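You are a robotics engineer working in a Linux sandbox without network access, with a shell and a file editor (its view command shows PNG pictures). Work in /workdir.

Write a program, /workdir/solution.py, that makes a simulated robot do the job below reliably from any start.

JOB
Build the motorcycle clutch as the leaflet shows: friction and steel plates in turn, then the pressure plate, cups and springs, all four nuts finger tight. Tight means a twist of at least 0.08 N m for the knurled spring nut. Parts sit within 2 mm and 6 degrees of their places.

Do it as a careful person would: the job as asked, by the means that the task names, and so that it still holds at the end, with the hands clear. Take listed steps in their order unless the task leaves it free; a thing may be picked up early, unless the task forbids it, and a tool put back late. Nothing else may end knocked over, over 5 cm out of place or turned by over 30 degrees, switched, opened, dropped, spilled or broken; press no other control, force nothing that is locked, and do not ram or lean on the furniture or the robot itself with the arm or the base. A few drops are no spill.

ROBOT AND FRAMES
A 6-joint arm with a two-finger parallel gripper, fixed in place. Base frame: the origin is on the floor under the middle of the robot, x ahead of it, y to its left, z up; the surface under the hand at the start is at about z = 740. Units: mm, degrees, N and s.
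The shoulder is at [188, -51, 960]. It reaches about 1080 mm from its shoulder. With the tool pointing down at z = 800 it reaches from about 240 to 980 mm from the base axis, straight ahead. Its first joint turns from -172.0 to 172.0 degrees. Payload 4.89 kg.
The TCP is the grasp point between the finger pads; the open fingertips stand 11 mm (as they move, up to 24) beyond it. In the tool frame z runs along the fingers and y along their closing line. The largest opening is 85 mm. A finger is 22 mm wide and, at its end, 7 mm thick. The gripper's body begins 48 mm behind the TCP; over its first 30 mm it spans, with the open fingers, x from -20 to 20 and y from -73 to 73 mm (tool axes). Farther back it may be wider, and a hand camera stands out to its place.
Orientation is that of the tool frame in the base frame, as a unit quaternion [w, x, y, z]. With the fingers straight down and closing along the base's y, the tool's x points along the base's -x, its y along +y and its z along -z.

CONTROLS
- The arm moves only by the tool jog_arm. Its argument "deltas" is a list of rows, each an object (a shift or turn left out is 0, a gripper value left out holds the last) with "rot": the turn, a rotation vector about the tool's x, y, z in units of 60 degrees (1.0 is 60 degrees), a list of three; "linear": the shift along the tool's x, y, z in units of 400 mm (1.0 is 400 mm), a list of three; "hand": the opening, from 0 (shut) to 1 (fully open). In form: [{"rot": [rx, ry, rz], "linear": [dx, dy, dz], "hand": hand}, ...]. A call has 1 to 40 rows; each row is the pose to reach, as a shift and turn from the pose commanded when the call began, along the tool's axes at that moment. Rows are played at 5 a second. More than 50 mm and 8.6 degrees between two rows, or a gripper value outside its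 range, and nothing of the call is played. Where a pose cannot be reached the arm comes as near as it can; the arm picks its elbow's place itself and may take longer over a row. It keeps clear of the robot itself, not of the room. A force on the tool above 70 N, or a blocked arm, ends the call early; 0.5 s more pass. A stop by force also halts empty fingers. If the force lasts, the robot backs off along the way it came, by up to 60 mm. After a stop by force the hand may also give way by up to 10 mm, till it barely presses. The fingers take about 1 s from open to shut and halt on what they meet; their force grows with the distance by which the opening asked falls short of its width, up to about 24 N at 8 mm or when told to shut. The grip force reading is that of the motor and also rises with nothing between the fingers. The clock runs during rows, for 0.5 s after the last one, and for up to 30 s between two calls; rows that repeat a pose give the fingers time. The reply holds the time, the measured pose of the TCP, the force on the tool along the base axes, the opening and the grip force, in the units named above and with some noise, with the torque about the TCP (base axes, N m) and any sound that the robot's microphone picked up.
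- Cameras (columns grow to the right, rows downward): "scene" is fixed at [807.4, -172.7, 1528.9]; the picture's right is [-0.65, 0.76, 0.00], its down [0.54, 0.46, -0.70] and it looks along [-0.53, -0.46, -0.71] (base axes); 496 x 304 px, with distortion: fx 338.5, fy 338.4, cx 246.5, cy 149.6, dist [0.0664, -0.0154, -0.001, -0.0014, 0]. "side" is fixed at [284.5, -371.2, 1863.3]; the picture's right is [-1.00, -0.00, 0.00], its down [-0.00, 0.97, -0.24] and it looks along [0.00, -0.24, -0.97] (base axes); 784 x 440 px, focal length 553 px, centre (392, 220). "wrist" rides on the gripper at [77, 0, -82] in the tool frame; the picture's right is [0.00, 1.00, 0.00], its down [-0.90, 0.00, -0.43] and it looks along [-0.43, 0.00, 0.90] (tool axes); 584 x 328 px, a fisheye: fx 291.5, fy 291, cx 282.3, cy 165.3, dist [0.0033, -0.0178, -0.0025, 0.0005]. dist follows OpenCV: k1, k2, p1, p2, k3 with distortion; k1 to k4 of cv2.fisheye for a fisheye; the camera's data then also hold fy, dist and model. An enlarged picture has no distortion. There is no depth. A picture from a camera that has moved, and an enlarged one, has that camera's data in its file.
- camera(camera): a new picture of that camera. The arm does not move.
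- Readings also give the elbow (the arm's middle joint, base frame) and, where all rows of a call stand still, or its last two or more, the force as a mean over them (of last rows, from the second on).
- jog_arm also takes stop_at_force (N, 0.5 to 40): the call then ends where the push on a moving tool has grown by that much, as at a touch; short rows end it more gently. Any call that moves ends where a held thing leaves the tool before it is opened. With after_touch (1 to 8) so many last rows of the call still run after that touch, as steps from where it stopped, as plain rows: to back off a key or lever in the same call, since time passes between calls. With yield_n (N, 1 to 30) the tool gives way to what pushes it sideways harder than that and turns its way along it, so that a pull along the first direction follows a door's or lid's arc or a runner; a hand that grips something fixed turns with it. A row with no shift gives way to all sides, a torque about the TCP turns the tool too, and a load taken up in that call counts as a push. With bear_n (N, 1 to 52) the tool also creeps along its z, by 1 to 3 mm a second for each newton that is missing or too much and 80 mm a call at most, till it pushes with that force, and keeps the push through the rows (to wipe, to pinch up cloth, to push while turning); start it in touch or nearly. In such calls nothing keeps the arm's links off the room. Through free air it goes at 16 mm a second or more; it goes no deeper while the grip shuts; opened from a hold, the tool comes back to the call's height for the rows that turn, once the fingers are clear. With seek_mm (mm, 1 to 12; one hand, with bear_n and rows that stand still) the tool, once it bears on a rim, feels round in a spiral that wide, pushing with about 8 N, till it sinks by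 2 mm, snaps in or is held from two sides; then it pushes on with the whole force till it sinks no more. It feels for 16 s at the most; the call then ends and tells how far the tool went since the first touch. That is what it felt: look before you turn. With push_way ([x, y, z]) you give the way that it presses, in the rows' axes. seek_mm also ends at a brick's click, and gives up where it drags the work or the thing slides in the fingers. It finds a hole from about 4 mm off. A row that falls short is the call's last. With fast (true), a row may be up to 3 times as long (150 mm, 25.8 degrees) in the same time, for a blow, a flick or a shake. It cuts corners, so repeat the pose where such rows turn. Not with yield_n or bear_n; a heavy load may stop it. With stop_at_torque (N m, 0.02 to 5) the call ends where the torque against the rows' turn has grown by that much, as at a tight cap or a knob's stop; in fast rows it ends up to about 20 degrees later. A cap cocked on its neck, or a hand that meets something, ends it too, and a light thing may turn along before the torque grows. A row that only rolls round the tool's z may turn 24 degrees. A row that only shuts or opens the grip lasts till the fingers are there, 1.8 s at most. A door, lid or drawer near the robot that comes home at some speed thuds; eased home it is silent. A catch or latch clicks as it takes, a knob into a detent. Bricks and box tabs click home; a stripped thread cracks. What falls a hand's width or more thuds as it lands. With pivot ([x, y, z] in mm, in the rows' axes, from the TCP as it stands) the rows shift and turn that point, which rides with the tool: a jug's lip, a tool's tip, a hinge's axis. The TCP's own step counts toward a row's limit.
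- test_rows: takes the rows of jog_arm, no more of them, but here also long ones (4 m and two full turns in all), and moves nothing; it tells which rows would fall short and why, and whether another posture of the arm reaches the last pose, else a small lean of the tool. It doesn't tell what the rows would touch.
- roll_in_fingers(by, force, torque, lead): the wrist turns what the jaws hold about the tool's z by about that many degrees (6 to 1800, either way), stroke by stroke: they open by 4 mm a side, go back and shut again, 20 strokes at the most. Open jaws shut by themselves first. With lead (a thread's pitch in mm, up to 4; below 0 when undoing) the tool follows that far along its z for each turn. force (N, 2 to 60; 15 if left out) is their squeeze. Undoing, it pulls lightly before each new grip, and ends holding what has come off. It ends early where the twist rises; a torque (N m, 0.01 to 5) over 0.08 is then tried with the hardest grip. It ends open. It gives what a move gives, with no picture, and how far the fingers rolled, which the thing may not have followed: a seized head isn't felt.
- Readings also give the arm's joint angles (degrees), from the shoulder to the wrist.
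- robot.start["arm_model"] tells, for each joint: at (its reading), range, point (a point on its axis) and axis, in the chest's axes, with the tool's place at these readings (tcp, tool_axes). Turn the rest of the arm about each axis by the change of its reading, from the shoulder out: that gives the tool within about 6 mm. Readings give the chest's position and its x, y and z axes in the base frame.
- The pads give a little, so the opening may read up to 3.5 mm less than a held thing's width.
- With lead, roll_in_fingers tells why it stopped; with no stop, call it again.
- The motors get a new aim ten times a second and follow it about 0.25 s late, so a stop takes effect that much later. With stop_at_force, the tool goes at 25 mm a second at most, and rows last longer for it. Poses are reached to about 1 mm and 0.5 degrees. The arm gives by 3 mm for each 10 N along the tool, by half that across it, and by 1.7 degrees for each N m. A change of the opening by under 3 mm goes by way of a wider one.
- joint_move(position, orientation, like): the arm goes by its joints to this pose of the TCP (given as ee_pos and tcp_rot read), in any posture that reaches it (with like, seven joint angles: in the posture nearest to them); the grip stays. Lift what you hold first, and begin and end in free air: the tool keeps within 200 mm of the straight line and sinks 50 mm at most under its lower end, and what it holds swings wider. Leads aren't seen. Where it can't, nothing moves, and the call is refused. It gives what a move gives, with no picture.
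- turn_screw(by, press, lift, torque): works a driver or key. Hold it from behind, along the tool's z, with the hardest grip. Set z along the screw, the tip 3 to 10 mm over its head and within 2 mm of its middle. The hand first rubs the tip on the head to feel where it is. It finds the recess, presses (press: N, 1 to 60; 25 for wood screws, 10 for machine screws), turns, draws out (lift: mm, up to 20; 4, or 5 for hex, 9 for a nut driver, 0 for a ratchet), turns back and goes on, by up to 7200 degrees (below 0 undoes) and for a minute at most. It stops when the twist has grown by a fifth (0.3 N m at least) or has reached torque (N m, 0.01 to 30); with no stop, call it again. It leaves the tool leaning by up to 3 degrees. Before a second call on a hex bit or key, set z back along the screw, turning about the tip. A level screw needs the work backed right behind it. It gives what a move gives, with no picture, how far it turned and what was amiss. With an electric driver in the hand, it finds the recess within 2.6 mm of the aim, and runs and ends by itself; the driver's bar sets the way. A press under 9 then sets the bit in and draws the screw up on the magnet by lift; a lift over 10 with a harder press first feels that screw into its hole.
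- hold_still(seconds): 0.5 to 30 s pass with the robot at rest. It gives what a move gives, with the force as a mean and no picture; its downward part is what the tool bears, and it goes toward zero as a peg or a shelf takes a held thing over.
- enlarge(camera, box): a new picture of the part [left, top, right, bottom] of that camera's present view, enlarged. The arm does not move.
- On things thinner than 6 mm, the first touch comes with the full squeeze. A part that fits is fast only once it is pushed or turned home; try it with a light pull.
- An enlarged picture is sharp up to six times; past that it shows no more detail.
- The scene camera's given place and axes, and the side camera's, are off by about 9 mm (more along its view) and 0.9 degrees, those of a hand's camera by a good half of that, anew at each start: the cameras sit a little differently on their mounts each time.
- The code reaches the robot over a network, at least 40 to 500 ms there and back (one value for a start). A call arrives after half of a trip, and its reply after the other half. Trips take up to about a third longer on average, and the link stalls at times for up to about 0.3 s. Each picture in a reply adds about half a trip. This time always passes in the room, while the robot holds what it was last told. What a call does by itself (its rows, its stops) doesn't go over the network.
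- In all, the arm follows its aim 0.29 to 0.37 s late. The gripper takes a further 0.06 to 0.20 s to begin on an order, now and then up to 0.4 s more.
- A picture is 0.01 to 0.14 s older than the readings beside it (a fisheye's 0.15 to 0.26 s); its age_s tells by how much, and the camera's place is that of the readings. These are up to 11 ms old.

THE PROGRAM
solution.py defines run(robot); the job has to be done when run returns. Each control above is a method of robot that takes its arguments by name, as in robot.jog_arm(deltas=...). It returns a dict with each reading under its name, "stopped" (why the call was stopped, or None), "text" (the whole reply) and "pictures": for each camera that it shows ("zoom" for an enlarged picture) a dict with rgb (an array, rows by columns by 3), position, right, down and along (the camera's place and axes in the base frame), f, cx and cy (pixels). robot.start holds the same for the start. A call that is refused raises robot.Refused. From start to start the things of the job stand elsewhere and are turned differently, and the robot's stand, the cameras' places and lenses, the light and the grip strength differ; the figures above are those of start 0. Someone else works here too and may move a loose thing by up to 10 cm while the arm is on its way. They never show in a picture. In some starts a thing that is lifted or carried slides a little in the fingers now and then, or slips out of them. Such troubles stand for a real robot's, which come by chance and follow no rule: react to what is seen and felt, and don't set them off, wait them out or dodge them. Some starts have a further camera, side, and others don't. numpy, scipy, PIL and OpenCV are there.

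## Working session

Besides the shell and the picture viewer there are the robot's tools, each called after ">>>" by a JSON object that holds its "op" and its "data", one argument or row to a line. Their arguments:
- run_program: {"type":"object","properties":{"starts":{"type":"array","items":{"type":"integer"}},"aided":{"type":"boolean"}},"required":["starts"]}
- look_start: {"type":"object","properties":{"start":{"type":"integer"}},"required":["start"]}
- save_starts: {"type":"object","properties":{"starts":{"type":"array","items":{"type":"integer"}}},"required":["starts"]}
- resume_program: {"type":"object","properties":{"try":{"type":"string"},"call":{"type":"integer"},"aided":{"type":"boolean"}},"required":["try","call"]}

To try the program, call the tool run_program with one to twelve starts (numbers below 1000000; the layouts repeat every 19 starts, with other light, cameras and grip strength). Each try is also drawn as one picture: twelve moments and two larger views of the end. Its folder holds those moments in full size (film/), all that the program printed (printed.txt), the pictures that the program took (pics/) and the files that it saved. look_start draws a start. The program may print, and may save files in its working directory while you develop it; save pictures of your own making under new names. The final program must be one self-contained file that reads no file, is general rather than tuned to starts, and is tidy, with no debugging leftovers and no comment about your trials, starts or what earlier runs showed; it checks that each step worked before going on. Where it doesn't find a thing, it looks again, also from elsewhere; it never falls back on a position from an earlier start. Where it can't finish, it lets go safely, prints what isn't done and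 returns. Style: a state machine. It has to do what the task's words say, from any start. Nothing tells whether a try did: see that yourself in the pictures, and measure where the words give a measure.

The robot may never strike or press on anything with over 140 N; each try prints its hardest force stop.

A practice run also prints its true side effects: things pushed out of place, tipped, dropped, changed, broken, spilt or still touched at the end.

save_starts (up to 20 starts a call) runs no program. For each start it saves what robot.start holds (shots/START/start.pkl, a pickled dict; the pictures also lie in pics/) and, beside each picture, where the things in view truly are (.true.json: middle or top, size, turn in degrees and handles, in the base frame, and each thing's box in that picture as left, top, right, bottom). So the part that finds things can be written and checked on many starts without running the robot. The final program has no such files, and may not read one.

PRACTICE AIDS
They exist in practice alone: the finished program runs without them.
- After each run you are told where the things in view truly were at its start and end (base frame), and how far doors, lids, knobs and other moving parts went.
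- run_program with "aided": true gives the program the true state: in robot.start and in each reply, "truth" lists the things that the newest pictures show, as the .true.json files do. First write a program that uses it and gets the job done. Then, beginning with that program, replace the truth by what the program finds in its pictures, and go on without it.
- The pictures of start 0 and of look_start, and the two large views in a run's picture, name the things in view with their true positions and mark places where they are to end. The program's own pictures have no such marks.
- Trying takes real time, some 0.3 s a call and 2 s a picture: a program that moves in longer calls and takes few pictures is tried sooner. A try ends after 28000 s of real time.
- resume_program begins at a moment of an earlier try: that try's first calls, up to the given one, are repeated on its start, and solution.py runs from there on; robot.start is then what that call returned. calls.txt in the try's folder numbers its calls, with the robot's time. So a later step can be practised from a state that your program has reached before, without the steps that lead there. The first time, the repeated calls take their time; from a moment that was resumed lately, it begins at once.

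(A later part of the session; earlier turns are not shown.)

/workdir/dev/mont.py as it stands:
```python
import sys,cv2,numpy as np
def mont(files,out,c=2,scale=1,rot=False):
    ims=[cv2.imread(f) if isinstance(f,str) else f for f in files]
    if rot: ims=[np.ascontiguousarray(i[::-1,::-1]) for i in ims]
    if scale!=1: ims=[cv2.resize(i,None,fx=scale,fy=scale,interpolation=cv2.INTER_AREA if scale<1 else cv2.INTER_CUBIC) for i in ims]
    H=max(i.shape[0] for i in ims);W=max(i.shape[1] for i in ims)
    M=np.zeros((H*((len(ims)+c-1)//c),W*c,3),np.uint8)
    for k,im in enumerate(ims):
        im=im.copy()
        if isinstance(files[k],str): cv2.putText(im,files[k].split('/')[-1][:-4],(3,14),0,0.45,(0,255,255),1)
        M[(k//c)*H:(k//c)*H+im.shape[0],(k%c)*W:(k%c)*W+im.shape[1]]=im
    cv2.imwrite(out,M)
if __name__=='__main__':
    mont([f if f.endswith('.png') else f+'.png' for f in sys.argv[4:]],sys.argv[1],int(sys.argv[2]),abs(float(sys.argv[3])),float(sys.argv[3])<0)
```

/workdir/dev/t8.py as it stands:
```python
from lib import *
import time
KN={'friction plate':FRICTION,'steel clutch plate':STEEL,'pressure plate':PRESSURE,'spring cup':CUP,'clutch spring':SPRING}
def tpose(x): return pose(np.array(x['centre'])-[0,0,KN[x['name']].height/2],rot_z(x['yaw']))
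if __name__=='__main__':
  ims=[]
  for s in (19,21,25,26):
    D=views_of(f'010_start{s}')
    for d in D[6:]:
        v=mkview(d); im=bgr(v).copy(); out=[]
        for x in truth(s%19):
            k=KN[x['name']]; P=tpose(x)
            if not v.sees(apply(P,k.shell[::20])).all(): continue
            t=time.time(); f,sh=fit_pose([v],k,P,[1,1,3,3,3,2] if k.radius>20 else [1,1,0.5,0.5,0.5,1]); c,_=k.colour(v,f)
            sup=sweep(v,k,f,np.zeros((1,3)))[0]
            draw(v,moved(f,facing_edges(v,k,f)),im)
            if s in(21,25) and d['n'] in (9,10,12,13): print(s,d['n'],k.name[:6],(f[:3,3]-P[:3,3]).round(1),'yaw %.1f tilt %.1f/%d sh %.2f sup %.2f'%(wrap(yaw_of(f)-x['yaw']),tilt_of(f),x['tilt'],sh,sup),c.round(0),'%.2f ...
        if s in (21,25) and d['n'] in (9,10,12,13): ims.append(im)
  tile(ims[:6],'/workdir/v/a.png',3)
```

```bash
cd /workdir; cat src/60_bench.py src/65_places.py src/70_arm.py
```

```text
# ---------------------------------------------------------------- the bench and what is in the way

LEAFLET_SLOPE, LEAFLET_HEIGHT = 62.0, 280.0
RAIL_TOP = np.array(list(itertools.product((-3.5, 0, 3.5), np.arange(-260, 260.1, 2.5), [0.0])))


def basket_shell():
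    ticks = np.linspace(-BASE_HALF, BASE_HALF, 51)
    base = np.array([(x, y, BASE_Z) for x in ticks for y in ticks if np.hypot(x, y) > GEAR_R - 2])
    bolts = copies(ring_points(0, 7, BASE_Z + 6) + [88, 0, 0], 4, 45)
    studs = copies(tube_points(3.0, WALL_Z, STUD_Z) + [STUD_CIRCLE, 0, 0], 4, 45)
    return np.vstack([base, bolts, studs, tube_points(GEAR_R, 15, GEAR_Z, 4.0), ring_points(72, GEAR_R, GEAR_Z, 3.0),
                      tube_points(WALL_OUT, 34, WALL_Z, 5.0), ring_points(WALL_IN, WALL_OUT, WALL_Z),
                      ring_points(HUB_IN, SPLINE_R, HUB_Z, 3.3)])


class Bench:
    """What is known of the bench. Its frame is the basket's, with y toward the robot."""

    def __init__(self, basket):
        self.shell = basket_shell()
        self.corners = box_corners(hand_boxes(MAX_OPENING, 0))
        self.loose, self.seated, self.gone, self.rails, self.vacated = [], [], [], [], []
        self.place_basket(basket)

    def place_basket(self, basket):
        facing = bearing(basket[:3, 3]) + 90
        self.frame = pose(basket[:3, 3], rot_z(facing + wrap(yaw_of(basket) - facing, 90)))
        self.z = self.frame[2, 3]
        self.leaflet, self.leaflet_half = self.frame @ pose([0, -120, 0]), 420.0

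    def at(self, x, y, z=0.0):
        return apply(self.frame, [x, y, z])

    def leaflet_gap(self, points):
        x, y, z = np.moveaxis(apply(inverse(self.leaflet), points), -1, 0)
        c, s, _ = heading(LEAFLET_SLOPE)
        return np.max([y * s + z * c, abs(x) - self.leaflet_half, z - LEAFLET_HEIGHT], 0)

    def open_at(self, point):
        """Whether a loose part can stand at this point of the bench."""
        return span(point, self.frame[:3, 3]) > GEAR_R and self.leaflet_gap([point[0], point[1], self.z]) > 0

    def on_lid(self, point):
        """Whether a point lies over the pressure plate, away from its knob and the parts already seated."""
        return span(point, self.frame[:3, 3]) < WALL_IN and all(span(point, part.middle) > 6 for part in self.seated)

    def off_seat(self, point):
        """Whether a plate with its middle here is out of the pack."""
        return span(point, self.frame[:3, 3]) > 4 and self.leaflet_gap(point) > 0

    def room(self, frames, load=()):
        """Per tool pose, how far the hand and its load stay above all that may stand on the bench."""
        points = np.vstack([self.corners, np.reshape(load, (-1, 3))])
        points = np.einsum('nij,kj->nki', frames[:, :3, :3], points) + frames[:, None, :3, 3]
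        distance = np.linalg.norm(points[..., :2] - self.frame[:2, 3], axis=-1)
        highest = max([part.middle[2] + part.kind.radius * np.sin(np.radians(tilt_of(part.frame)))
                       for part in self.loose], default=0.0)
        ceiling = np.maximum(self.z + np.clip(160 - 0.6 * distance, 50, 96), highest + 22)
        return np.minimum(points[..., 2] - ceiling, self.leaflet_gap(points) - 12).min(1)

    def raised(self, frame, load=()):
        """The tool pose, lifted till it is free to travel."""
        lifted = np.array([shifted(frame, rise * UP) for rise in range(0, 160, 3)])
        room = self.room(lifted, load)
        return lifted[np.argmax(np.minimum(room, 0.5))]

    def obstacles(self, near, without=None):
        parts = [part for part in self.loose + self.seated if part is not without]
        points = np.vstack([apply(self.frame, self.shell)] + [part.shell for part in parts]
                           + [apply(rail, RAIL_TOP) for rail in self.rails])
        distance = np.linalg.norm(points[:, :2] - near[:2], axis=1)
        return points[distance < 130 + np.maximum(0, points[:, 2] - near[2])]

    def gap(self, frame, boxes, points):
        """The least distance between the hand and these points or the leaflet."""
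        local = apply(inverse(frame), points)
        local[:, 1] = abs(local[:, 1])
        least = self.leaflet_gap(apply(frame, box_corners(boxes))).min() - 4
        for low, high in boxes:
            beyond = np.maximum(low - local, local - high)
            close = beyond[beyond.max(1) < 8]
            if len(close):
                least = min(least, np.where(close.max(1) > 0, np.linalg.norm(np.maximum(close, 0), axis=1),
                                            close.max(1)).min())
        return min(least, 8.0)

    def hides(self, eye, points):
        """The share of the points that the basket hides from the eye."""
        local = apply(inverse(self.frame), points[:, None] + (eye - points)[:, None] * np.linspace(0.01, 0.4, 30)[:, None])
        r, z = np.hypot(local[..., 0], local[..., 1]), local[..., 2]
        return float((((r < WALL_OUT) & (z < WALL_Z)) | ((r < GEAR_R) & (z < GEAR_Z))).any(1).mean())

    def note(self, view, found, spot, reach):
        """Takes in what a view shows, and forgets what it shows to be gone."""
        for part in list(self.loose):
            again = next((new for new in found if same_place(new, part)), None)
            if again is not None:
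                if self.clarity(again) > 0.7 * self.clarity(part) or again.kind is not part.kind and again.score > part.score:
                    part.kind, part.frame, part.view, part.score = again.kind, again.frame, view, again.score
                found.remove(again)
            elif (span(part.middle, spot) < reach and view.sees(part.shell[::25]).all()
                  and self.hides(view.origin, part.shell[::25]) < 0.2 and not self.covering(part)
                  and sweep(view, part.kind, part.frame, np.zeros((1, 3)), 2.0)[0] < 0.1):
                self.loose.remove(part)
                self.gone.append(part)
        knobs = [part for part in self.loose + found if part.kind is PRESSURE]
        self.loose = [part for part in self.loose + found if not isinstance(part.kind, Round)
                      or all(span(part.middle, knob.middle) > 16 for knob in knobs)]

    @staticmethod
    def clarity(part):
        return part.score * part.view.pixels_per_mm(part.middle) if part.view else 0.0

    def note_rails(self, rails):
        self.rails = rails + [old for old in self.rails if all(span(old[:3, 3], new[:3, 3]) > 30 for new in rails)]

    def covering(self, part):
        """The loose parts that lie on this one."""
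        if isinstance(part.kind, Round):
            return []
        own = part.shell
        return [other for other in self.loose if other is not part
                and span(other.middle, part.middle) < other.kind.radius + part.kind.radius
                and self.lies_on(other, own)]

    @staticmethod
    def lies_on(other, points):
        theirs = other.shell
        distance, nearest = cKDTree(points[:, :2]).query(theirs[:, :2], distance_upper_bound=2.0)
        over = np.isfinite(distance)
        return over.sum() > 2 and np.median(theirs[over, 2] - points[nearest[over], 2]) > 0.5


# ---------------------------------------------------------------- grips

LEANS = (0, 10, -10, 20, -20, 28, -28, 35, -35, 42, -42, 48, -48)


def pinch(lean, sink, width, aside=0.0):
    """The tool's pose in a contact frame, with the fingers' lowest corner `sink` below the contact."""
    rotation, sign, angle = tool_down(0, lean), 1 if lean >= 0 else -1, np.radians(abs(lean))
    low = -sink * np.tan(angle)
    high = min(sink / max(np.tan(angle), 1e-6), 2 * FINGER_HALF / np.cos(angle) + low)
    corner = [sign * (low + high) / 2 + aside, 0, -sink]
    return pose(corner - rotation @ [-sign * FINGER_HALF, 0, tip_length(width)], rotation)


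class Grip:
    """A way to hold a part: the tool's pose in the part's frame and the opening to come with.

    Only a square grip serves for putting the part in. A low one is taken with the fingertips on
    the bench, and one that `lays` can only put the part down on its side.
    """

    def __init__(self, tool, width, square=False, low=False, lays=False):
        self.tool, self.width, self.opening = tool, width, width
        self.square, self.low, self.lays = square, low, lays


def turning_grips(kind, inverted):
    """Slanted grips that give a fallen part a quarter turn, and plain ones that move it as it lies."""
    contacts, width, aside = kind.contacts(), kind.width, -6.0
    if inverted:
        contacts = [pose(4 * UP, contact[:3, :3] @ turn([180, 0, 0])) for contact in contacts]
        width, aside = 2 * kind.flanks[0][0], 6.0
    for side, contact in itertools.product((1, -1), contacts):
        for lean in (45, 40, 50):
            held = pose(rotation=tool_down(0, side * lean)) @ pose([side * aside, 0, 4.0 - tip_length(width)])
            yield 3 * abs(lean - 45), Grip(contact @ held, width, lays=inverted)
        for lean, back in itertools.product(() if inverted else (90, 70, 110), (5.0, 0.0)):
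            held = pose(-back * UP, tool_down(0, side * lean)) @ pose([0, 0, 3.5 - tip_length(width)])
            yield 120 + abs(lean - 90) - back, Grip(contact @ held, width, lays=True)


def grips_on(part):
    """All grips on the part, each with a cost."""
    kind, tilt = part.kind, tilt_of(part.frame)
    if isinstance(kind, Round) and tilt > 30:
        yield from turning_grips(kind, tilt > 135)
    asides = (0, 4, -4, 7, -7) if isinstance(kind, Round) else (0,)
    for lean, (rank, sink), aside in itertools.product(LEANS, enumerate(kind.sinks), asides):
        square, low = not lean and not aside, isinstance(kind, Plate) and sink < kind.height / 2
        if tilt > 60 or lean and (aside or low):
            continue
        cost = 12 * rank + 150 * low + (0 if square else 70 + abs(lean) + 3 * abs(aside))
        held = pinch(lean, sink + kind.lean_sink * min(1, abs(lean) / 28), kind.width, aside)
        for contact in kind.contacts():
            yield cost, Grip(contact @ held, kind.width, square, low)


def hand_gap(bench, frame, boxes, points):
    """The hand's least gap to the points, at this pose and on its way down to it."""
    return min(bench.gap(shifted(frame, rise * UP), boxes, points) for rise in (0, 12, 30))


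def plan_grip(bench, part, tool, serves):
    """The cheapest grip that the arm reaches, that touches nothing else and that `serves`."""
    options = list(grips_on(part))
    frames = np.array([part.frame @ grip.tool for _, grip in options])
    reach = np.minimum(reach_margin(frames), reach_margin([shifted(frame, 45 * UP) for frame in frames]))
    costs = (np.array([cost for cost, _ in options]) + 2 * np.maximum(0, 6 - reach)
             + 0.5 * travel_cost(arm_coordinates(frames), arm_coordinates(tool)))
    costs[(reach < -1) | (frames[:, 2, 2] > -0.55)] = np.inf
    floor = bench.z + (MAT_Z if part.underside() > bench.z + 2 else 0)
    best = (np.inf, None)
    for k in np.argsort(costs):
        grip, frame = options[k][1], frames[k]
        if costs[k] >= best[0]:
            break
        points = bench.obstacles(apply(frame, [0, 0, 24]), part)
        for slack in (6.0, 4.0, 2.5):
            boxes = hand_boxes(grip.width + 2 * slack, grip.width)
            if apply(frame, box_corners(boxes))[:, 2].min() < floor + (-2.0 if grip.low else 0.3):
                break
            gap = hand_gap(bench, shifted(frame, 1.5 * grip.low * UP), boxes, points)
            cost = costs[k] + 1.5 * (6 - slack) ** 2 + 2 * max(0, 5 - gap) ** 2
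            if gap > 0.8 and cost < best[0] and serves(grip):
                grip.opening = grip.width + 2 * slack
                best = (cost, grip)
            if gap > 5:
                break
    return best[1]


# ---------------------------------------------------------------- where parts go

STEPS = [FRICTION, STEEL] * 3 + [FRICTION, PRESSURE] + [CUP] * 4 + [SPRING] * 4 + [NUT] * 4
STUDS = copies(np.array([[STUD_CIRCLE, 0.0, 0.0]]), 4, 45)
PACK_Z = FLOOR_Z + sum(kind.height for kind in STEPS[:7])
LID_Z = PACK_Z + PRESSURE.disc
SEAT_Z = {PRESSURE: PACK_Z, CUP: LID_Z - 18.4, SPRING: LID_Z - 16.7, NUT: STUD_Z - 1.0}
LEDGE_Z = {FRICTION: WALL_Z, STEEL: WALL_Z, PRESSURE: LID_Z - 1.0, CUP: LID_Z, SPRING: LID_Z + 1.7, NUT: 0.0}
ENTRY_Z = {PRESSURE: WALL_Z + 3, CUP: STUD_Z + 2, SPRING: STUD_Z + 2, NUT: STUD_Z + 3}
RELEASE_SLACK = 4.0


def turns_of(kind, frame):
    return [frame @ pose(rotation=rot_z(angle)) for angle in np.arange(0, 360, kind.period)]


def seats_for(bench, kind):
    """The places in the clutch that are open to the next part of this kind."""
    if isinstance(kind, Plate):
        return [bench.frame @ pose([0, 0, FLOOR_Z + sum(part.kind.height for part in bench.seated)])]
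    if kind is PRESSURE:
        return [bench.frame @ pose(SEAT_Z[kind] * UP)]
    seats = [bench.frame @ pose(stud + SEAT_Z[kind] * UP) for stud in STUDS]
    return [seat for seat in seats
            if not any(part.kind is kind and span(part.middle, seat[:3, 3]) < 10 for part in bench.seated)]


def spare_places(bench, part, lays):
    """Free places on the bench from which the part can be taken with a better grip."""
    places = bench.vacated
    if isinstance(part.kind, Round):
        stances = [pose(rotation=rot_z(yaw)) @ lying(part.kind) for yaw in (45, 90, 135)] if lays else [np.eye(4)]
        places = [bench.frame @ pose([x, y, 0]) @ stance
                  for y in (130, 160, 190, 220) for x in (0, -30, 30, -60, 60) for stance in stances]
    others = [other for other in bench.loose if other is not part]
    gaps = [min([span(place[:3, 3], other.middle) - other.kind.radius for other in others], default=np.inf)
            - part.kind.radius for place in places]
    return [place for place, gap in zip(places, gaps) if gap > max(12, min(30, max(gaps) - 5))]


def plan_release(bench, kind, held, width, places, tool, ledge):
    """The place and the tool's pose for letting go of a part that sits at `held` in the tool frame.

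    The fingertips stay above the ledge, and the part slides the rest of the way.
    """
    if not places:
        return None
    options = np.array([turned for place in places for turned in turns_of(kind, place)])
    frames = options @ inverse(held)
    boxes = hand_boxes(width + 2 * RELEASE_SLACK, width)
    lowest = (frames[:, 2, :3] @ box_corners(boxes).T).min(1) + frames[:, 2, 3]
    drops = np.maximum(0, ledge + 1.2 - lowest)
    frames[:, 2, 3] += drops
    reach = np.minimum(reach_margin(frames), reach_margin([shifted(frame, 60 * UP) for frame in frames]))
    costs = travel_cost(arm_coordinates(frames), arm_coordinates(tool)) + 0.5 * np.maximum(0, 30 - reach) + 3 * drops
    costs[(reach < 0) | (frames[:, 2, 2] > -0.55)] = np.inf
    best = (np.inf, None)
    for k in np.argsort(costs):
        if costs[k] >= best[0]:
            break
        points = bench.obstacles(options[k][:3, 3])
        gap = hand_gap(bench, frames[k], boxes, points[points[:, 2] > ledge + 0.5])
        cost = costs[k] + 2 * max(0, 5 - gap) ** 2
        if gap > 1.0 and cost < best[0]:
            best = (cost, (options[k], frames[k]))
    return best[1]


# ---------------------------------------------------------------- the arm

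ROW_MM, ROW_DEGREES, ROWS_PER_CALL = 42.0, 8.0, 40
LOOK_ABOVE_AXIS, STIFFNESS = 11.0, 3.3


def steps_between(a, b, row_mm=ROW_MM):
    """How many rows the way from a to b takes."""
    return max(np.linalg.norm(b[:3, 3] - a[:3, 3]) / row_mm,
               np.linalg.norm(turn_vector(a[:3, :3].T @ b[:3, :3])) / ROW_DEGREES)


def straight(a, b, row_mm=ROW_MM):
    count = max(1, int(np.ceil(steps_between(a, b, row_mm))))
    return [between(a, b, k / count) for k in range(1, count + 1)]


def travel_cost(a, b):
    """Roughly the rows needed between poses given as arm coordinates."""
    return np.linalg.norm((a - b) / [3.0, ROW_MM, ROW_MM, ROW_DEGREES, ROW_DEGREES, ROW_DEGREES], axis=-1)


def through(stations):
    """Poses, one for each row, on straight lines through the given arm coordinates."""
    legs = [np.linspace(a, b, 2 + int(4 * travel_cost(a, b)))[1:] for a, b in zip(stations, stations[1:])]
    frames = frames_from(np.vstack([stations[0]] + legs))
    shift = np.linalg.norm(np.diff(frames[:, :3, 3], axis=0), axis=1)
    cosine = (np.einsum('nij,nij->n', frames[:-1, :3, :3], frames[1:, :3, :3]) - 1) / 2
    turned = np.degrees(np.arccos(np.clip(cosine, -1, 1)))
    rows = np.r_[0, np.cumsum(np.maximum(shift / ROW_MM, turned / ROW_DEGREES))]
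    ends = np.cumsum([0] + [len(leg) for leg in legs])
    marks = np.concatenate([np.linspace(rows[a], rows[b], 1 + int(np.ceil(rows[b] - rows[a] - 1e-3)))[1:]
                            for a, b in zip(ends, ends[1:])])
    coordinates = np.vstack([stations[0]] + legs)
    return frames_from(np.stack([np.interp(np.r_[0, marks], rows, column) for column in coordinates.T], 1))


def plan_route(start, goal, room):
    """Rows from start to goal within the arm's reach; `room` tells each pose's room to spare."""
    a, b = arm_coordinates([start, goal])
    random = np.random.default_rng(0)
    vias = [(a + b) / 2] + [a + (b - a) * share + [0, out, 0, pitch, 0, 0] for share, out, pitch in
                            random.uniform([0, -100, -35], [1, 280, 10], (60, 3))]
    plans = []
    for via, rise in itertools.product(vias, (None, 0, 30, 70, 120, 190)):
        if rise is None:
            stations = np.array([a, via, b])
        else:
            stations = np.array([a, a, via, b, b])
            stations[1:4, 2] = np.maximum(stations[1:4, 2], min(a[2], b[2]) + rise)
        plans.append((travel_cost(stations[1:], stations[:-1]).sum(), stations))
    least_reach = min(0.0, reach_margin([start, goal]).min() - 1.5)
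    least_room = min(0.0, room(np.array([start, goal])).min() - 1.5)
    for _, stations in sorted(plans, key=lambda plan: plan[0]):
        frames = through(stations)
        if reach_margin(frames).min() >= least_reach and room(frames).min() >= least_room:
            return list(frames[1:]) or [goal]
    return None


class Arm:
    """The robot's controls in terms of poses in the base frame."""

    def __init__(self, robot):
        self.robot = robot
        self._read(robot.start)
        self.aim, self.opening = self.tool, min(self.width, MAX_OPENING)
        self.lens = robot.start['pictures']['wrist']
        self.mounts = [inverse(self.tool) @ camera_frame(self.lens)]
        self.mount_error, self.tint = np.eye(4), np.ones(3)

    def _read(self, reply):
        w, x, y, z = reply['tcp_rot']
        self.tool = pose(reply['ee_pos'], Rotation.from_quat([x, y, z, w]).as_matrix())
        self.width = reply['grip_width']
        self.force = np.array(reply['contact_force'], float)
        self.reply = reply

    @property
    def mount(self):
        """The hand camera's given pose in the tool frame."""
        mounts = np.array(self.mounts)
        return pose(np.median(mounts[:, :3, 3], 0), Rotation.from_matrix(mounts[:, :3, :3]).mean().as_matrix())

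    def _call(self, control, **arguments):
        try:
            self._read(control(**arguments))
        except self.robot.Refused as refusal:
            self._read(self.robot.hold_still(seconds=0.5))
            self.aim = self.tool
            raise Trouble(f'the robot refused a move: {refusal}')

    def play(self, frames, opening=None, **options):
        """Plays the poses as rows; False if something ended them early."""
        self.opening = self.opening if opening is None else float(np.clip(opening, 0, MAX_OPENING))
        frames = list(frames)
        while frames:
            rows, back = [], inverse(self.aim)
            for frame in frames[:ROWS_PER_CALL]:
                step = back @ frame
                rotation = turn_vector(step[:3, :3])
                if np.linalg.norm(rotation) > 165:
                    break
                rows.append({'linear': (step[:3, 3] / 400).tolist(), 'rot': (rotation / 60).tolist(),
                             'hand': self.opening / MAX_OPENING})
            self._call(self.robot.jog_arm, deltas=rows, **options)
            self.aim, frames = frames[len(rows) - 1], frames[len(rows):]
            if self.reply['stopped'] or 'out of reach' in self.reply['text']:
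                self.aim = self.tool
                return False
        return True

    def move(self, goal, opening=None, rest=0, row_mm=ROW_MM, **options):
        return self.play(straight(self.aim, goal, row_mm) + [goal] * rest, opening, **options)

    def settle(self, goal, tolerance=0.35, attempts=4):
        """Corrects what is left between the measured pose and the goal."""
        for _ in range(attempts):
            error = goal[:3, 3] - self.tool[:3, 3]
            twist = goal[:3, :3] @ self.tool[:3, :3].T
            if np.hypot(*error[:2]) < tolerance and abs(error[2]) < 1.0 and np.linalg.norm(turn_vector(twist)) < 0.4:
                return
            self.move(pose(self.aim[:3, 3] + 0.7 * error, twist @ self.aim[:3, :3]), rest=1)

    def sink(self, depth, row_mm=1.5):
        """Goes straight down, past mere brushes, till something holds the tool up; returns what is left."""
        goal, end = shifted(self.aim, -depth * UP), self.tool[2, 3] - depth
        for _ in range(4):
            if self.move(goal, rest=1, row_mm=row_mm, stop_at_force=5) or self.force[2] > 3:
                break
        return self.tool[2, 3] - end

    def ease(self):
        """Rises till the tool no longer presses down."""
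        for _ in range(3):
            if self.force[2] < 2:
                return
            self.move(shifted(self.aim, self.force[2] / STIFFNESS * UP), rest=2)

    def set_fingers(self, opening):
        self.play([self.aim] * 3, opening)

    def roll(self, by, force, torque, lead):
        self._call(self.robot.roll_in_fingers, by=by, force=force, torque=torque, lead=lead)
        self.aim, self.opening = self.tool, self.width

    def picture(self, point, radius):
        """An enlarged hand-camera view of the ball of that radius round a point."""
        local = apply(inverse(self.tool @ self.mount @ self.mount_error), point)
        height, width = self.lens['rgb'].shape[:2]
        half = np.clip(self.lens['f'] * np.arctan2(radius, np.linalg.norm(local)), 30, height / 2)
        middle = np.clip(lens_project(self.lens, local), half, [width - half, height - half])
        aside = np.sqrt(max(self.lens['f'] ** 2 - (abs(middle[1] - self.lens['cy']) + half) ** 2, half ** 2)) - half
        middle[0] = np.clip(middle[0], self.lens['cx'] - aside, self.lens['cx'] + aside)
        box = [int(round(value)) for value in (*(middle - half), *(middle + half))]
        picture = self.robot.enlarge(camera='wrist', box=box)['pictures']['zoom']
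        self.mounts = self.mounts[-14:] + [inverse(self.tool) @ camera_frame(picture)]
        return View(picture, self.mount_error, camera_frame(picture) @ inverse(self.mount),
                    self.width, self.tint)

    def viewpoints(self, point, distance, rotations):
        """Tool poses with these axes from which the hand camera sees the point clear of the fingers."""
        camera = self.mount @ self.mount_error
        seen_at = apply(camera, distance * turn([LOOK_ABOVE_AXIS, 0, 0])[:, 2])
        return np.array([pose(point - rotation @ seen_at, rotation) for rotation in rotations])
```

```bash
cd /workdir; cat src/80_job.py; cat dev/rec.py dev/mk.sh
```

```text
# ---------------------------------------------------------------- the job

LOOKS = np.array([tool_down(yaw, lean) @ turn([roll, 0, 0]) for yaw in range(0, 360, 20)
                  for lean in (-10, 2, 14, 26, 38) for roll in (-30, -15, 0, 15, 30)])
CALIBRATION_LOOKS = ((-80, 5, 15, 250), (-30, -22, 0, 230), (0, 25, -22, 230), (40, 10, 22, 230), (90, 0, -10, 250))
SURVEY_SPOTS = ((0, -30), (300, -40), (320, 170), (0, 190), (-300, 170), (-300, -40))
SEARCH_SPOTS = ((0, 0), (0, 120), (0, -115), (110, 0), (-110, 0), (0, 250), (200, 260), (-200, 260), (200, -120), (-200, -120),
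                (400, 260), (-400, 260), (420, -110), (-420, -110), (200, 80), (-200, 80), (420, 80), (-420, 80))
TIGHT, NUT_PITCH = 0.15, 1.0
MOST_TROUBLES = 40


class Job:
    """The state machine: each state does one thing and returns the next state."""

    def __init__(self, robot):
        self.robot, self.arm = robot, Arm(robot)
        self.bench = self.part = self.grip = self.held = self.place = self.release = self.dropped = None
        self.troubles = self.searches = self.count_before_drop = 0

    def run(self):
        state = self.find_basket
        while state:
            try:
                state = state()
            except Trouble as trouble:
                print(f'{state.__name__}: {trouble}')
                self.troubles += 1
                state = self.recover if self.troubles <= MOST_TROUBLES else None

    # ---- moving and looking

    def load(self):
        return () if self.held is None else apply(self.held, self.part.kind.shell[::7])

    def holding(self):
        return self.held is not None and self.arm.width > self.grip.width - 5

    def play(self, frames, opening=None):
        if not self.arm.play(frames, opening):
            raise Trouble(self.arm.reply['stopped'] or 'a pose is out of reach')
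        if self.held is not None and not self.holding():
            raise Trouble(f'the {self.part.kind.name} slipped out')

    def go(self, goal, opening=None):
        """Travels to the goal, high enough to pass over everything."""
        arm, bench, load = self.arm, self.bench, self.load()
        start, end = bench.raised(arm.aim, load), bench.raised(goal, load)
        route = plan_route(start, end, lambda frames: bench.room(frames, load))
        if route is None:
            raise Trouble('no route')
        if start[2, 3] > arm.aim[2, 3] + 1:
            self.play(straight(arm.aim, start, 20))
        if end[2, 3] > goal[2, 3] + 1:
            route += straight(end, goal, 20)
        self.play(route + [goal] * 2, opening)

    def look_with(self, point, distance, radius, rotations, costs):
        frames = self.arm.viewpoints(point, distance, rotations)
        costs = costs + travel_cost(arm_coordinates(frames), arm_coordinates(self.arm.aim))
        costs[(reach_margin(frames) < 3) | (self.bench.room(frames) < 0)] = np.inf
        if not np.isfinite(costs.min()):
            return None
        self.go(frames[np.argmin(costs)], MAX_OPENING)
        return self.arm.picture(point, radius)

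    def look(self, point, distance, radius=np.inf, attempt=0, facing=None):
        """A view of the point from about straight above; later attempts look from other sides."""
        arm = self.arm
        eyes = (arm.viewpoints(point, distance, LOOKS) @ arm.mount)[:, :3, 3]
        wanted = UP + (0.3 * heading(137.0 * attempt) if attempt else 0)
        cosine = (eyes - point) @ wanted / distance / np.linalg.norm(wanted)
        costs = np.degrees(np.arccos(np.clip(cosine, -1, 1))) ** 2 / 40
        if facing is not None:
            costs += abs(wrap(np.degrees(np.arctan2(-LOOKS[:, 1, 0], -LOOKS[:, 0, 0])) - facing)) / 3
        if 75 < span(point, self.bench.at(0, 0)) < 130:
            around_it = point + ring_points(8, 8, 0, 8)
            costs += [30 * self.bench.hides(eye, around_it) for eye in eyes]
        for farther in (1.0, 1.2, 1.5):
            view = self.look_with(point, distance * farther, radius, LOOKS, costs)
            if view is not None:
                return view
        raise Trouble('no place to look from')

    def take_in(self, view, point, reach, fallen=None):
        """Notes the loose parts that the view shows within reach of the point; `fallen` is sought in any stance."""
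        bench = self.bench
        spot = np.array([point[0], point[1], bench.z])
        found = find_plates(view, spot, reach, bench.open_at) + find_small(view, spot, reach, bench.open_at)
        found += [confirm(view, part.kind, part.frame, part.kind.sigma) for part in bench.loose
                  if span(part.middle, spot) < reach and (tilt_of(part.frame) > 5 or part.middle[2] > bench.z + 30)]
        if isinstance(fallen, Round):
            found += find_fallen(view, spot, reach, bench.open_at, fallen)
            if span(spot, bench.at(0, 0)) < reach:
                lid = bench.at(0, 0, LID_Z)
                found += find_small(view, lid, WALL_OUT, bench.on_lid, [fallen])
                found += find_fallen(view, lid, WALL_OUT, bench.on_lid, fallen)
        elif fallen:
            found += find_fallen(view, spot, reach, bench.off_seat, fallen)
        bench.note(view, distinct(found), spot, reach - 10)

    # ---- states

    def find_basket(self):
        arm = self.arm
        scene = View(self.robot.camera(camera='scene')['pictures']['scene'])
        for _, guess in spot_basket(scene, SHOULDER, 1100, 5.0)[:3]:
            self.bench = Bench(guess)
            view = self.look(guess[:3, 3] + 40 * UP, 360, attempt=self.troubles,
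                             facing=bearing(guess[:3, 3]) - 15)
            for _, closer in spot_basket(view, guess[:3, 3], 200, 3.0)[:2]:
                basket, agreement = fit_pose([view], BASKET, closer, [6, 6, 8, 0.8, 0.8, 3])
                if agreement > 0.55:
                    self.bench.place_basket(basket)
                    return self.calibrate
        self.bench = None
        raise Trouble('the basket is not in sight')

    def calibrate(self):
        arm, bench = self.arm, self.bench
        neutral, views, fits = bearing(bench.at(0, 0)) - 15, [], []
        for yaw, lean, roll, distance in CALIBRATION_LOOKS:
            shares_of = list(itertools.product((1, 0.7), (1, 0.6, 0.2)))
            rotations = [tool_down(neutral + yaw * a, lean * b) @ turn([roll * b, 0, 0]) for a, b in shares_of]
            costs = np.array([50 * (1 - a) + 75 * (1 - b) for a, b in shares_of])
            view = self.look_with(bench.at(0, 0, 45), distance, 100, rotations, costs)
            if view is not None:
                fit, agreement = fit_pose([view], BASKET, bench.frame, [6, 6, 6, 0.8, 0.8, 1.5])
                if agreement > 0.6:
                    views.append(view)
                    fits.append(fit)
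        if len(views) >= 4:
            error, basket, misfit = solve_mount(views, fits, BASKET)
            if misfit < 0.7:
                arm.mount_error, arm.tint = error, tint_of(views, fits)
                bench.place_basket(basket)
                return self.survey
        self.bench = None
        raise Trouble('the views of the basket disagree')

    def survey(self):
        bench = self.bench
        views = [self.look(bench.at(x, y), 400, facing=yaw_of(bench.frame) - 90) for x, y in SURVEY_SPOTS]
        bench.leaflet, bench.leaflet_half = find_leaflet(views, bench.frame) or (bench.leaflet, bench.leaflet_half)
        for view, (x, y) in zip(views, SURVEY_SPOTS):
            self.take_in(view, bench.at(x, y), 240)
        return self.choose

    def search(self):
        """Looks for a missing part: where it was last, in the clutch, then all over the bench."""
        bench, kind = self.bench, self.missing()
        leads = [part.middle for part in bench.gone if part.kind is kind][-1:]
        spots = [bench.at(x, y) for x, y in SEARCH_SPOTS]
        if leads:
            spots = [np.r_[leads[0][:2], bench.z]] + sorted(spots, key=lambda spot: span(spot, leads[0]))
        attempt, index = divmod(self.searches, len(spots))
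        if attempt > 1:
            print(f'a {kind.name} is nowhere to be found')
            return self.retreat
        self.searches += 1
        view = self.look(spots[index] + 20 * UP, 260, attempt=attempt)
        if kind is STEPS[len(bench.seated)] and span(spots[index], bench.at(0, 0)) < 90:
            for seat in seats_for(bench, kind):
                if self.sits_at(view, kind, seat):
                    bench.seated.append(Part(kind, seat))
        self.take_in(view, spots[index], 150, kind)
        return self.choose

    def missing(self):
        """The kind of part that has to be found before the work can go on."""
        bench = self.bench
        known = [part.kind for part in bench.loose + bench.seated]
        if self.dropped and known.count(self.dropped) < self.count_before_drop:
            return self.dropped
        kind = STEPS[len(bench.seated)]
        return None if any(part.kind is kind for part in bench.loose) else kind

    def choose(self):
        """Picks the part for the next step, or one that is in its way."""
        bench = self.bench
        if len(bench.seated) == len(STEPS):
            return self.retreat
        if self.missing():
            return self.search
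        self.searches, self.dropped = 0, None
        options = ([part for part in bench.loose if span(part.middle, bench.at(0, 0)) < WALL_OUT + part.kind.radius
                    and part.middle[2] > bench.z + GEAR_Z]
                   or [part for part in bench.loose if part.kind is STEPS[len(bench.seated)]])
        self.part = min(options, key=lambda part: span(part.middle, bench.at(0, 60)) + 150 * part.failures
                        + 150 * len(bench.covering(part)))
        for _ in range(3):
            self.part = next(iter(bench.covering(self.part)), self.part)
        return self.inspect

    def inspect(self):
        """Looks closely at the part and its neighbours, and plans the grip."""
        bench, part = self.bench, self.part
        view = self.look(part.middle, 230, attempt=part.failures)
        self.take_in(view, part.middle, 130)
        bench.note_rails(find_rails(view, bench.frame, part.middle))
        if part not in bench.loose or bench.covering(part):
            return self.choose
        part.failures += 1
        if part.kind is PRESSURE:
            part.frame = best_turn(view, KNOB, part.frame, (0, 90))
        self.grip = plan_grip(bench, part, self.arm.aim, lambda grip: self.plan_place(inverse(grip.tool), grip))
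        if self.grip is None:
            raise Trouble(f'no grip fits the {part.kind.name}')
        return self.pick

    def goes_in(self, grip):
        return grip.square and self.part.kind is STEPS[len(self.bench.seated)]

    def plan_place(self, held, grip, place=None):
        """Where the part goes with this grip, and the tool's pose for letting go of it."""
        bench, kind = self.bench, self.part.kind
        if self.goes_in(grip):
            places, ledge = seats_for(bench, kind), bench.z + LEDGE_Z[kind]
        else:
            places, ledge = spare_places(bench, self.part, grip.lays), bench.z + (0 if isinstance(kind, Round) else MAT_Z)
        tool = self.part.frame @ grip.tool if self.held is None else self.arm.aim
        return plan_release(bench, kind, held, grip.width, places if place is None else [place], tool, ledge)

    def aim(self, place=None):
        plan = self.plan_place(self.held, self.grip, place)
        if plan is None:
            raise Trouble('no room to let go')
        self.place, self.release = plan

    def pick(self):
        arm, bench, part, grip = self.arm, self.bench, self.part, self.grip
        kind = part.kind
        self.go(shifted(part.frame @ grip.tool, 36 * UP), grip.opening)
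        view = arm.picture(part.middle, kind.radius + 14)
        frame, agreement = fit_pose([part.view or view, view], kind, part.frame, kind.sigma)
        if agreement < 0.45 or span(frame[:3, 3], part.frame[:3, 3]) > 3.5:
            raise Trouble(f'the {kind.name} is not where it was')
        part.frame = frame
        near = shifted(frame @ grip.tool, 14 * UP)
        self.play(straight(arm.aim, near, 12) + [near])
        arm.settle(near, 1.0 if grip.opening > grip.width + 10 else 0.5)
        extra = 3.0 if grip.low else 0.0
        if arm.sink(arm.tool[2, 3] - near[2, 3] + 14 + extra, 2.0) > 2.0 + extra:
            raise Trouble(f'the fingers met something on the way to the {kind.name}')
        arm.ease()
        arm.set_fingers(0)
        if not -4.0 < arm.width - grip.width < 1.5:
            raise Trouble(f'the fingers hold {arm.width} mm, not a {kind.name}')
        self.held = inverse(arm.tool) @ part.frame
        self.held[1, 3] = inverse(grip.tool)[1, 3]
        bench.loose.remove(part)
        if grip.square and isinstance(kind, Plate) and tilt_of(frame) < 2.5 and abs(frame[2, 3] - bench.z - RAIL_Z) < 2:
            bench.vacated.append(frame)
        part.failures = 0
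        return self.carry

    def see_held(self):
        """Measures how the part sits in the fingers; returns how far it has moved in them."""
        arm, kind, before = self.arm, self.part.kind, self.held
        view = arm.picture(apply(arm.tool @ before, [0, 0, kind.height / 2]), kind.radius + 14).from_tool()
        fits = [fit_pose([view], kind, before, np.multiply([0.7, 0.5, 0.7, 1, 1.5, 1], 1))]
        if fits[0][1] < 0.8:
            fits += [fit_pose([view], kind, before, np.multiply([1.5, 1, 1.5, 3, 4, 2], scale)) for scale in (1, 2.5)]
        self.held, agreement = max(fits, key=lambda fit: fit[1] + 0.1 * (fit is fits[0]))
        if agreement < 0.45:
            self.held = before
            raise Trouble(f'the {kind.name} does not show in the fingers')
        return np.abs(apply(self.held, kind.shell) - apply(before, kind.shell)).max()

    def carry(self):
        self.play(straight(self.arm.aim, shifted(self.arm.aim, 15 * UP), 5))
        self.aim()
        self.go(self.bench.raised(self.release, self.load()))
        self.see_held()
        return self.insert if self.goes_in(self.grip) else self.set_aside

    def line_up(self, entry):
        """Brings the part over its place, its underside no lower than `entry`, and sees that it has not slid."""
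        for _ in range(3):
            self.aim(self.place)
            above = shifted(self.release, max(0.0, entry - (self.release @ self.held)[2, 3]) * UP)
            self.play(straight(self.arm.aim, above, 10) + [above])
            self.arm.settle(above, 0.4 if self.goes_in(self.grip) else 1.5)
            if self.see_held() < 1.0:
                return

    def let_go(self):
        self.arm.ease()
        self.arm.set_fingers(self.grip.width + 2 * RELEASE_SLACK)
        self.held = None

    def set_aside(self):
        arm, part = self.arm, self.part
        self.line_up(self.place[2, 3] + 7)
        arm.sink(arm.tool[2, 3] - self.release[2, 3] + 0.5)
        if not self.holding():
            raise Trouble(f'the {part.kind.name} slipped out')
        self.let_go()
        part.frame, part.view, part.failures = self.place, None, 0
        self.bench.loose.append(part)
        return self.choose

    def insert(self):
        arm, kind = self.arm, self.part.kind
        self.line_up(self.bench.z + ENTRY_Z.get(kind, 0))
        if kind in ENTRY_Z:
            short = arm.sink(arm.tool[2, 3] - self.release[2, 3] + 2 * (kind is NUT))
            print('   short %.1f' % short, arm.tool[:3, 3] - self.release[:3, 3], arm.force)
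            if not self.holding() or short > 3 + 2 * (kind is NUT):
                raise Trouble(f'the {kind.name} does not go down to its place')
        if kind is NUT:
            return self.tighten
        self.let_go()
        return self.check

    def tighten(self):
        self.held = None
        for _ in range(5):
            self.arm.roll(1800, 15, TIGHT, NUT_PITCH)
            print({k: v for k, v in self.arm.reply.items() if k in ('time_s', 'ee_pos', 'stopped', 'contact_force', 'ft_torque', 'grip_width')}, self.arm.reply['text'].splitlines()[11:])
            self.arm.picture(apply(self.arm.tool, [0, 0, 20]), 30)
            if self.arm.reply['stopped']:
                break
        return self.check

    def sits_at(self, view, kind, seat):
        """Whether the view shows such a part well down in that seat."""
        frame, agreement = fit_pose([view], kind, seat, kind.seat_sigma)
        offset = inverse(seat) @ frame
        colour = kind.colour(view, frame)
        print('   sits', kind.name, desc(offset), 'a%.2f c%.2f' % (agreement, colour))
        return (agreement > 0.45 and colour > 0.45 and np.hypot(*offset[:2, 3]) < 2
                and abs(offset[2, 3]) < 2.5 and tilt_of(offset) < 4)

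    def check(self):
        bench, kind = self.bench, self.part.kind
        for attempt in range(2):
            view = self.look(bench.at(0, 0, WALL_Z), 170, 80 if kind.radius > 20 else 55, attempt)
            if self.sits_at(view, kind, self.place) or kind is NUT:
                self.part.frame = self.place
                bench.seated.append(self.part)
                return self.choose
        self.note_drop(self.place)
        raise Trouble(f'the {kind.name} does not sit in its place')

    def note_drop(self, frame):
        bench, part = self.bench, self.part
        part.frame, self.held, self.dropped = frame, None, part.kind
        self.count_before_drop = 1 + sum(other.kind is part.kind for other in bench.loose + bench.seated)
        bench.gone.append(part)

    def recover(self):
        arm = self.arm
        if self.bench is None:
            return self.find_basket
        if self.holding():
            self.part.failures += 1
            self.grip.square = self.grip.square and self.part.failures < 3
            return self.carry
        if self.held is not None:
            self.note_drop(arm.tool @ self.held)
        elif arm.opening < 1:
            arm.set_fingers(self.grip.opening)
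        return self.choose

    def retreat(self):
        self.look(self.bench.at(0, 0, 60), 330)
        return None


def run(robot):
    Job(robot).run()


# ---- development recorder (not part of the final program)
import pickle as _pickle, time as _time, os as _os
_LOG = []; _TAG = ['']; _TRUTH = [None]; _CALLS = [0]; _JOB = [None]
def desc(f): return '(%.1f %.1f %.1f y%.1f t%.1f)' % (*f[:3, 3], yaw_of(f), tilt_of(f))
np.set_printoptions(precision=2, suppress=True, linewidth=220)
_picture = Arm.picture
def _rec_picture(self, point, radius):
    v = _picture(self, point, radius)
    p = dict(v.picture); p['rgb'] = cv2.imencode('.png', np.asarray(p['rgb']))[1]
    J = _JOB[0]
    with open('views.pkl', 'ab') as f:
        _pickle.dump(dict(picture=p, error=self.mount_error, tool=v.tool, opening=v.opening, point=np.array(point), radius=radius, tint=self.tint,
                          tag=_TAG[0], t=self.reply['time_s'], n=len(_LOG), truth=_TRUTH[0], state=_freeze(J)), f)
    v.n = len(_LOG); _LOG.append(1)
    return v
Arm.picture = _rec_picture
def _fp(p): return None if p is None else dict({k: v for k, v in vars(p).items() if k not in ('kind', 'view')}, kind=p.kind.name)
def _freeze(J):
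    B = J.bench
    if B is None: return None
    plain = lambda o: {k: v for k, v in vars(o).items() if isinstance(v, (int, float, np.ndarray, type(None), np.floating, np.integer)) and k not in ('shell', 'corners')}
    return dict(bench=plain(B), loose=[_fp(p) for p in B.loose], seated=[_fp(p) for p in B.seated], rails=B.rails[:], vacated=B.vacated[:],
                job=plain(J), part=_fp(J.part), grip=None if J.grip is None else dict(vars(J.grip)))
def _tp(d):
    if d is None: return None
    K = {k.name: k for k in (FRICTION, STEEL, PRESSURE, CUP, SPRING, NUT)}
    p = Part(K[d['kind']], d['frame']); vars(p).update({k: v for k, v in d.items() if k != 'kind'}); return p
def _thaw(J, S):
    J.bench = Bench(S['bench']['frame']); vars(J.bench).update(S['bench'])
    J.bench.loose = [_tp(d) for d in S['loose']]; J.bench.seated = [_tp(d) for d in S['seated']]; J.bench.rails = S['rails']; J.bench.vacated = S['vacated']
    vars(J).update(S['job']); J.part = _tp(S['part'])
    if J.part is not None: J.part = next((p for p in J.bench.loose if np.allclose(p.frame, J.part.frame)), J.part)
    if S['grip']: J.grip = Grip.__new__(Grip); vars(J.grip).update(S['grip'])
class _Counted:
    def __init__(self, robot): self.robot = robot; self.start = robot.start; self.Refused = robot.Refused
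    def __getattr__(self, name):
        f = getattr(self.robot, name)
        def call(**k):
            _CALLS[0] += 1
            r = f(**k)
            if r.get('truth') is not None: _TRUTH[0] = r['truth']
            with open('trace.txt', 'a') as t:
                t.write('%d %s %s %s\n' % (_CALLS[0], _TAG[0], name, ' '.join('%s=%s' % (q, r.get(q)) for q in ('time_s', 'ee_pos', 'contact_force', 'ft_torque', 'grip_width', 'stopped') if r.get(q) is not None)))
            return r
        return call
_fit = fit_pose
def fit_pose(views, model, start, sigma):
    f, a = _fit(views, model, start, sigma)
    import sys
    who = sys._getframe(1).f_code.co_name
    if who not in ('confirm', 'sits_at', 'calibrate'):
        print('    fit', who, 'v%s' % getattr(views[-1], 'n', '?'), 'd', f[:3, 3] - start[:3, 3], turn_vector(f[:3, :3] @ start[:3, :3].T).round(1), 'a%.2f' % a)
    return f, a
def _wrap_state(name):
    f = getattr(Job, name)
    def state(self):
        _TAG[1:] = [_TAG[0]]; _TAG[0] = name; A = self.arm; B = self.bench
        with open('states.pkl', 'ab') as o:
            _pickle.dump(dict(call=_CALLS[0], name=name, S=_freeze(self), lens={k: (np.zeros(np.shape(v), np.uint8) if k == 'rgb' else v) for k, v in A.lens.items()} if name == 'find_basket' or not _os.path.exists('lens.ok') else None,
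                              arm=dict(aim=A.aim, opening=A.opening, mounts=A.mounts, mount_error=A.mount_error, tint=A.tint)), o)
        open('lens.ok', 'w').close()
        info = ''
        if name == 'inspect': info = '#%d %s %s' % (len(B.seated), self.part.kind.name, desc(inverse(B.frame) @ self.part.frame))
        if name == 'pick': info = 'lean %.0f sq %d open %.1f low %d' % (180 - tilt_of(self.part.frame @ self.grip.tool), self.grip.square, self.grip.opening, self.grip.low)
        if name == 'choose' and _TAG[1] == 'survey': info = ' '.join('%s%s' % (p.kind.name[:3], apply(inverse(B.frame), p.middle)[:2].round().astype(int).tolist()) for p in B.loose)
        if name != 'choose' or info: print('[c%d t%.0f] %s %s' % (_CALLS[0], A.reply['time_s'], name, info))
        if _STOP and _STOP(self, name): return None
        return f(self)
    state.__name__ = name
    setattr(Job, name, state)
_STOP = None; _RESUME = None
for _n in [n for n in vars(Job) if n in ('find_basket calibrate survey search choose inspect pick carry set_aside insert tighten check recover retreat review give_up seat_plate reseat').split()]: _wrap_state(_n)
def run(robot):
    robot = _Counted(robot)
    if _RESUME:
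        folder, call, first = _RESUME
        with open('/workdir/runs/%s/states.pkl' % folder, 'rb') as o:
            all_ = []
            while True:
                try: all_.append(_pickle.load(o))
                except EOFError: break
        d = [d for d in all_ if d['call'] == call and (first is None or d['name'] == first)][0]
        robot.start = dict(robot.start, pictures={'wrist': all_[0]['lens']})
        J = Job(robot); _thaw(J, d['S']); vars(J.arm).update(d['arm']); _CALLS[0] = call
        J.find_basket = getattr(J, d['name'])
    else:
        J = Job(robot)
    _JOB[0] = J
    J.run()
    print('END t%.0f seated %d troubles %d' % (J.arm.reply['time_s'], len(J.bench.seated) if J.bench else -1, J.troubles))

_SUMMARY = []
_print = print
_log = open('log.txt', 'w')
def print(*a):
    t = ' '.join(str(x) for x in a)
    _log.write(t + '\n'); _log.flush()
    if t[:1] not in '[ {': _print('c%d' % _CALLS[0], t[:150])
#!/bin/bash
# usage: mk.sh ['extra python']
cd /workdir; cat src/[0-9]*.py dev/rec.py > solution.py; echo "$1" >> solution.py; python3 -c "import ast;ast.parse(open('solution.py').read())"
```

```bash
cd /workdir; cat dev/lib.py dev/sv.py dev/t11.py dev/t16.py; ls runs | tail -30; du -sh runs; df -h /workdir | tail -1
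```

```text
import glob,sys,json,pickle
sys.path.insert(0,'/workdir/dev')
for f in sorted(glob.glob('/workdir/src/[0-9]*.py')): exec(compile(open(f).read(),f,'exec'))
from mont import mont
np.set_printoptions(precision=2,suppress=True,linewidth=220)
def truth(i):
    T={}
    for c in ['scene','wrist','side']:
        for v in json.load(open(f'/workdir/shots/{i}/pics/000_{c}.true.json')).values():
            if isinstance(v,list):
                for x in v: T[(x['name'],tuple(x['centre']))]=x
    return list(T.values())
def true_basket(i):
    f=[x for x in truth(i) if x['name']=='friction plate'][0]; return np.array(f['centre'])+rot_z(f['yaw']+180)@[-190,-163,-15]
def load(p): return pickle.load(open(p,'rb'))
def qpose(p,q): return pose(p,Rotation.from_quat([q[1],q[2],q[3],q[0]]).as_matrix())
def draw(view,edges,img=None,col=(0,255,255),k=1):
    if img is None: img=cv2.resize(np.ascontiguousarray(view.picture['rgb'][:,:,::-1]),None,fx=k,fy=k,interpolation=cv2.INTER_CUBIC)
    for p in view.project(edges[:,:3]):
        if np.all(np.isfinite(p)) and abs(p).max()<5000: cv2.circle(img,tuple(int(round(x*16)) for x in (p+0.5)*k-0.5),12,col,-1,cv2.LINE_AA,4)
    return img
def tile(imgs,out,cols,scale=1.0):
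    h=max(i.shape[0] for i in imgs); w=max(i.shape[1] for i in imgs); rows=(len(imgs)+cols-1)//cols
    M=np.zeros((rows*h,cols*w,3),np.uint8)
    for n,i in enumerate(imgs): M[n//cols*h:n//cols*h+i.shape[0],n%cols*w:n%cols*w+i.shape[1]]=i if i.ndim==3 else i[...,None]
    cv2.imwrite(out,cv2.resize(M,None,fx=scale,fy=scale,interpolation=cv2.INTER_AREA))
def label(img,t,y=14):
    cv2.putText(img,str(t),(3,y),cv2.FONT_HERSHEY_SIMPLEX,0.5,(0,0,0),3); cv2.putText(img,str(t),(3,y),cv2.FONT_HERSHEY_SIMPLEX,0.5,(0,255,255),1); return img
def desc(f): return '(%.1f %.1f %.1f y%.1f t%.1f)'%(*f[:3,3],yaw_of(f),tilt_of(f))
def views_of(run):
    out=[]
    with open(glob.glob(f'/workdir/runs/{run}*/views.pkl')[0] if not run.startswith('/') else run+'/views.pkl','rb') as f:
        while True:
            try: out.append(pickle.load(f))
            except EOFError: return out
def mkview(d,error=None,tint=None):
    p=dict(d['picture']); p['rgb']=cv2.imdecode(p['rgb'],1)
    return View(p,d['error'] if error is None else error,d['tool'],d['opening'],d.get('tint',1.0) if tint is None else tint)
def bgr(v): return np.ascontiguousarray(v.picture['rgb'][:,:,::-1])
def states_of(run):
    out=[]
    with open(glob.glob(f'/workdir/runs/{run}*/states.pkl')[0],'rb') as f:
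        while True:
            try: out.append(pickle.load(f))
            except EOFError: return out
def trace_of(run):
    import re
    T={}
    for l in open(glob.glob(f'/workdir/runs/{run}*/trace.txt')[0]):
        m=re.search(r'ee_pos=(\[.*?\])',l)
        if m: T[int(l.split()[0])]=np.array(eval(m.group(1)))
    return T
KK={k.name:k for k in (FRICTION,STEEL,PRESSURE,CUP,SPRING,NUT)}
# show views: sv.py run n1 n2 ... [-c cols] ; draws the state's models
from lib import *
import argparse
ap=argparse.ArgumentParser(); ap.add_argument('run'); ap.add_argument('n',nargs='+',type=int); ap.add_argument('-c',type=int,default=2); ap.add_argument('-s',type=float,default=1); ap.add_argument('-m',action='store_true'); ap.add_argument('-o',default='/workdir/v/a.png')
a=ap.parse_args(); D=views_of(a.run); K={k.name:k for k in (FRICTION,STEEL,PRESSURE,CUP,SPRING,NUT)}
ims=[]
for n in a.n:
    d=D[n]; v=mkview(d); im=bgr(v).copy()
    if a.m and d['state']:
        for p in d['state']['loose']:
            draw(v,moved(p['frame'],facing_edges(v,K[p['kind']],p['frame'])),im)
        h=d['state']['job'].get('held')
        if h is not None:
            f=v.tool@h; draw(v,moved(f,facing_edges(v,K[d['state']['part']['kind']],f)),im,(255,0,255))
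    ims.append(label(im,'%d %s t%.0f'%(d['n'],d['tag'],d['t'])))
tile(ims,a.o,a.c,a.s)
from t8 import *
def world(i):
    b=true_basket(i); f=[x for x in truth(i) if x['name']=='friction plate'][0]
    B=Bench(pose(b,rot_z(f['yaw'])))
    for x in truth(i): B.loose.append(Part(KN[x['name']],tpose(x)))
    B.rails=[B.frame@pose([cx+s,y,RAIL_Z]) for cx in (-360,-190,190,360) for s in (-33,33) for y in (0,163)]
    B.leaflet=B.frame@pose([0,-150,0])
    return B
if __name__=='__main__':
  for i in range(19):
    B=world(i); out=[]; t=time.time()
    tool=pose(B.at(0,100,200),tool_down(bearing(B.frame[:3,3])-15))
    for k in (PRESSURE,FRICTION,STEEL,CUP,SPRING):
        for p in [p for p in B.loose if p.kind is k]:
            g=plan_grip(B,p,tool,lambda g:True)
            q=apply(inverse(B.frame),p.middle).round()[:2].astype(int).tolist()
            if g is None: out.append(f'{k.name} {q} NONE')
            elif not g.square or g.opening<g.width+12:
                F=p.frame@g.tool; out.append(f'{k.name[:4]} {q} lean {180-tilt_of(F):.0f} sq {int(g.square)} sl {(g.opening-g.width)/2:.1f} r {reach_margin(F)[0]:.0f}')
            B.loose.remove(p)
    print(i,'%.1fs'%(time.time()-t),' | '.join(out))
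from lib import *
for run in sys.argv[1:]:
    S=states_of(run); T=trace_of(run)
    V={}
    for i,s in enumerate(S):
        if s['name']=='check' and s['S']['part']['kind']=='steel plate':
            J=s['S']['job']; F=s['S']['bench']['frame']; tool=J['release'].copy(); tool[:3,3]=T[s['call']]
            P=inverse(F)@tool@S[i-1]['S']['job']['held']; g=(inverse(F)@tool)[:3,3]; near=g*[1,1,0]/np.hypot(*g[:2]); side=np.cross(UP,near)
            out='%s #%d near %.2f side %.2f z %.1f grip %s'%(run,len(s['S']['seated']),P[:3,3]@near,P[:3,3]@side,P[2,3],g[:2].round())
            if S[i+1]['name']=='recover':
                L=[p for p in S[min(i+40,len(S)-1)]['S']['loose'] if p['kind']=='steel plate' and span(p['frame'][:3,3],F[:3,3])<10]
                for L in L: n=(inverse(F)@L['frame'])[:3,2]; out+=' HUNG high side: near %.2f side %.2f'%(-n@near,-n@side)
            print(out)
002_start0
003_start0
004_start0
005_start0
006_start0
007_start0
008_start0
009_start0
010_start19
010_start21
010_start25
010_start26
011_start13
011_start16
011_start5
012_start13
013_start13
014_start0
014_start13
014_start16
014_start5
014_start6
804M	runs
/dev/vda        252G  2.3G   79G   3% /
```

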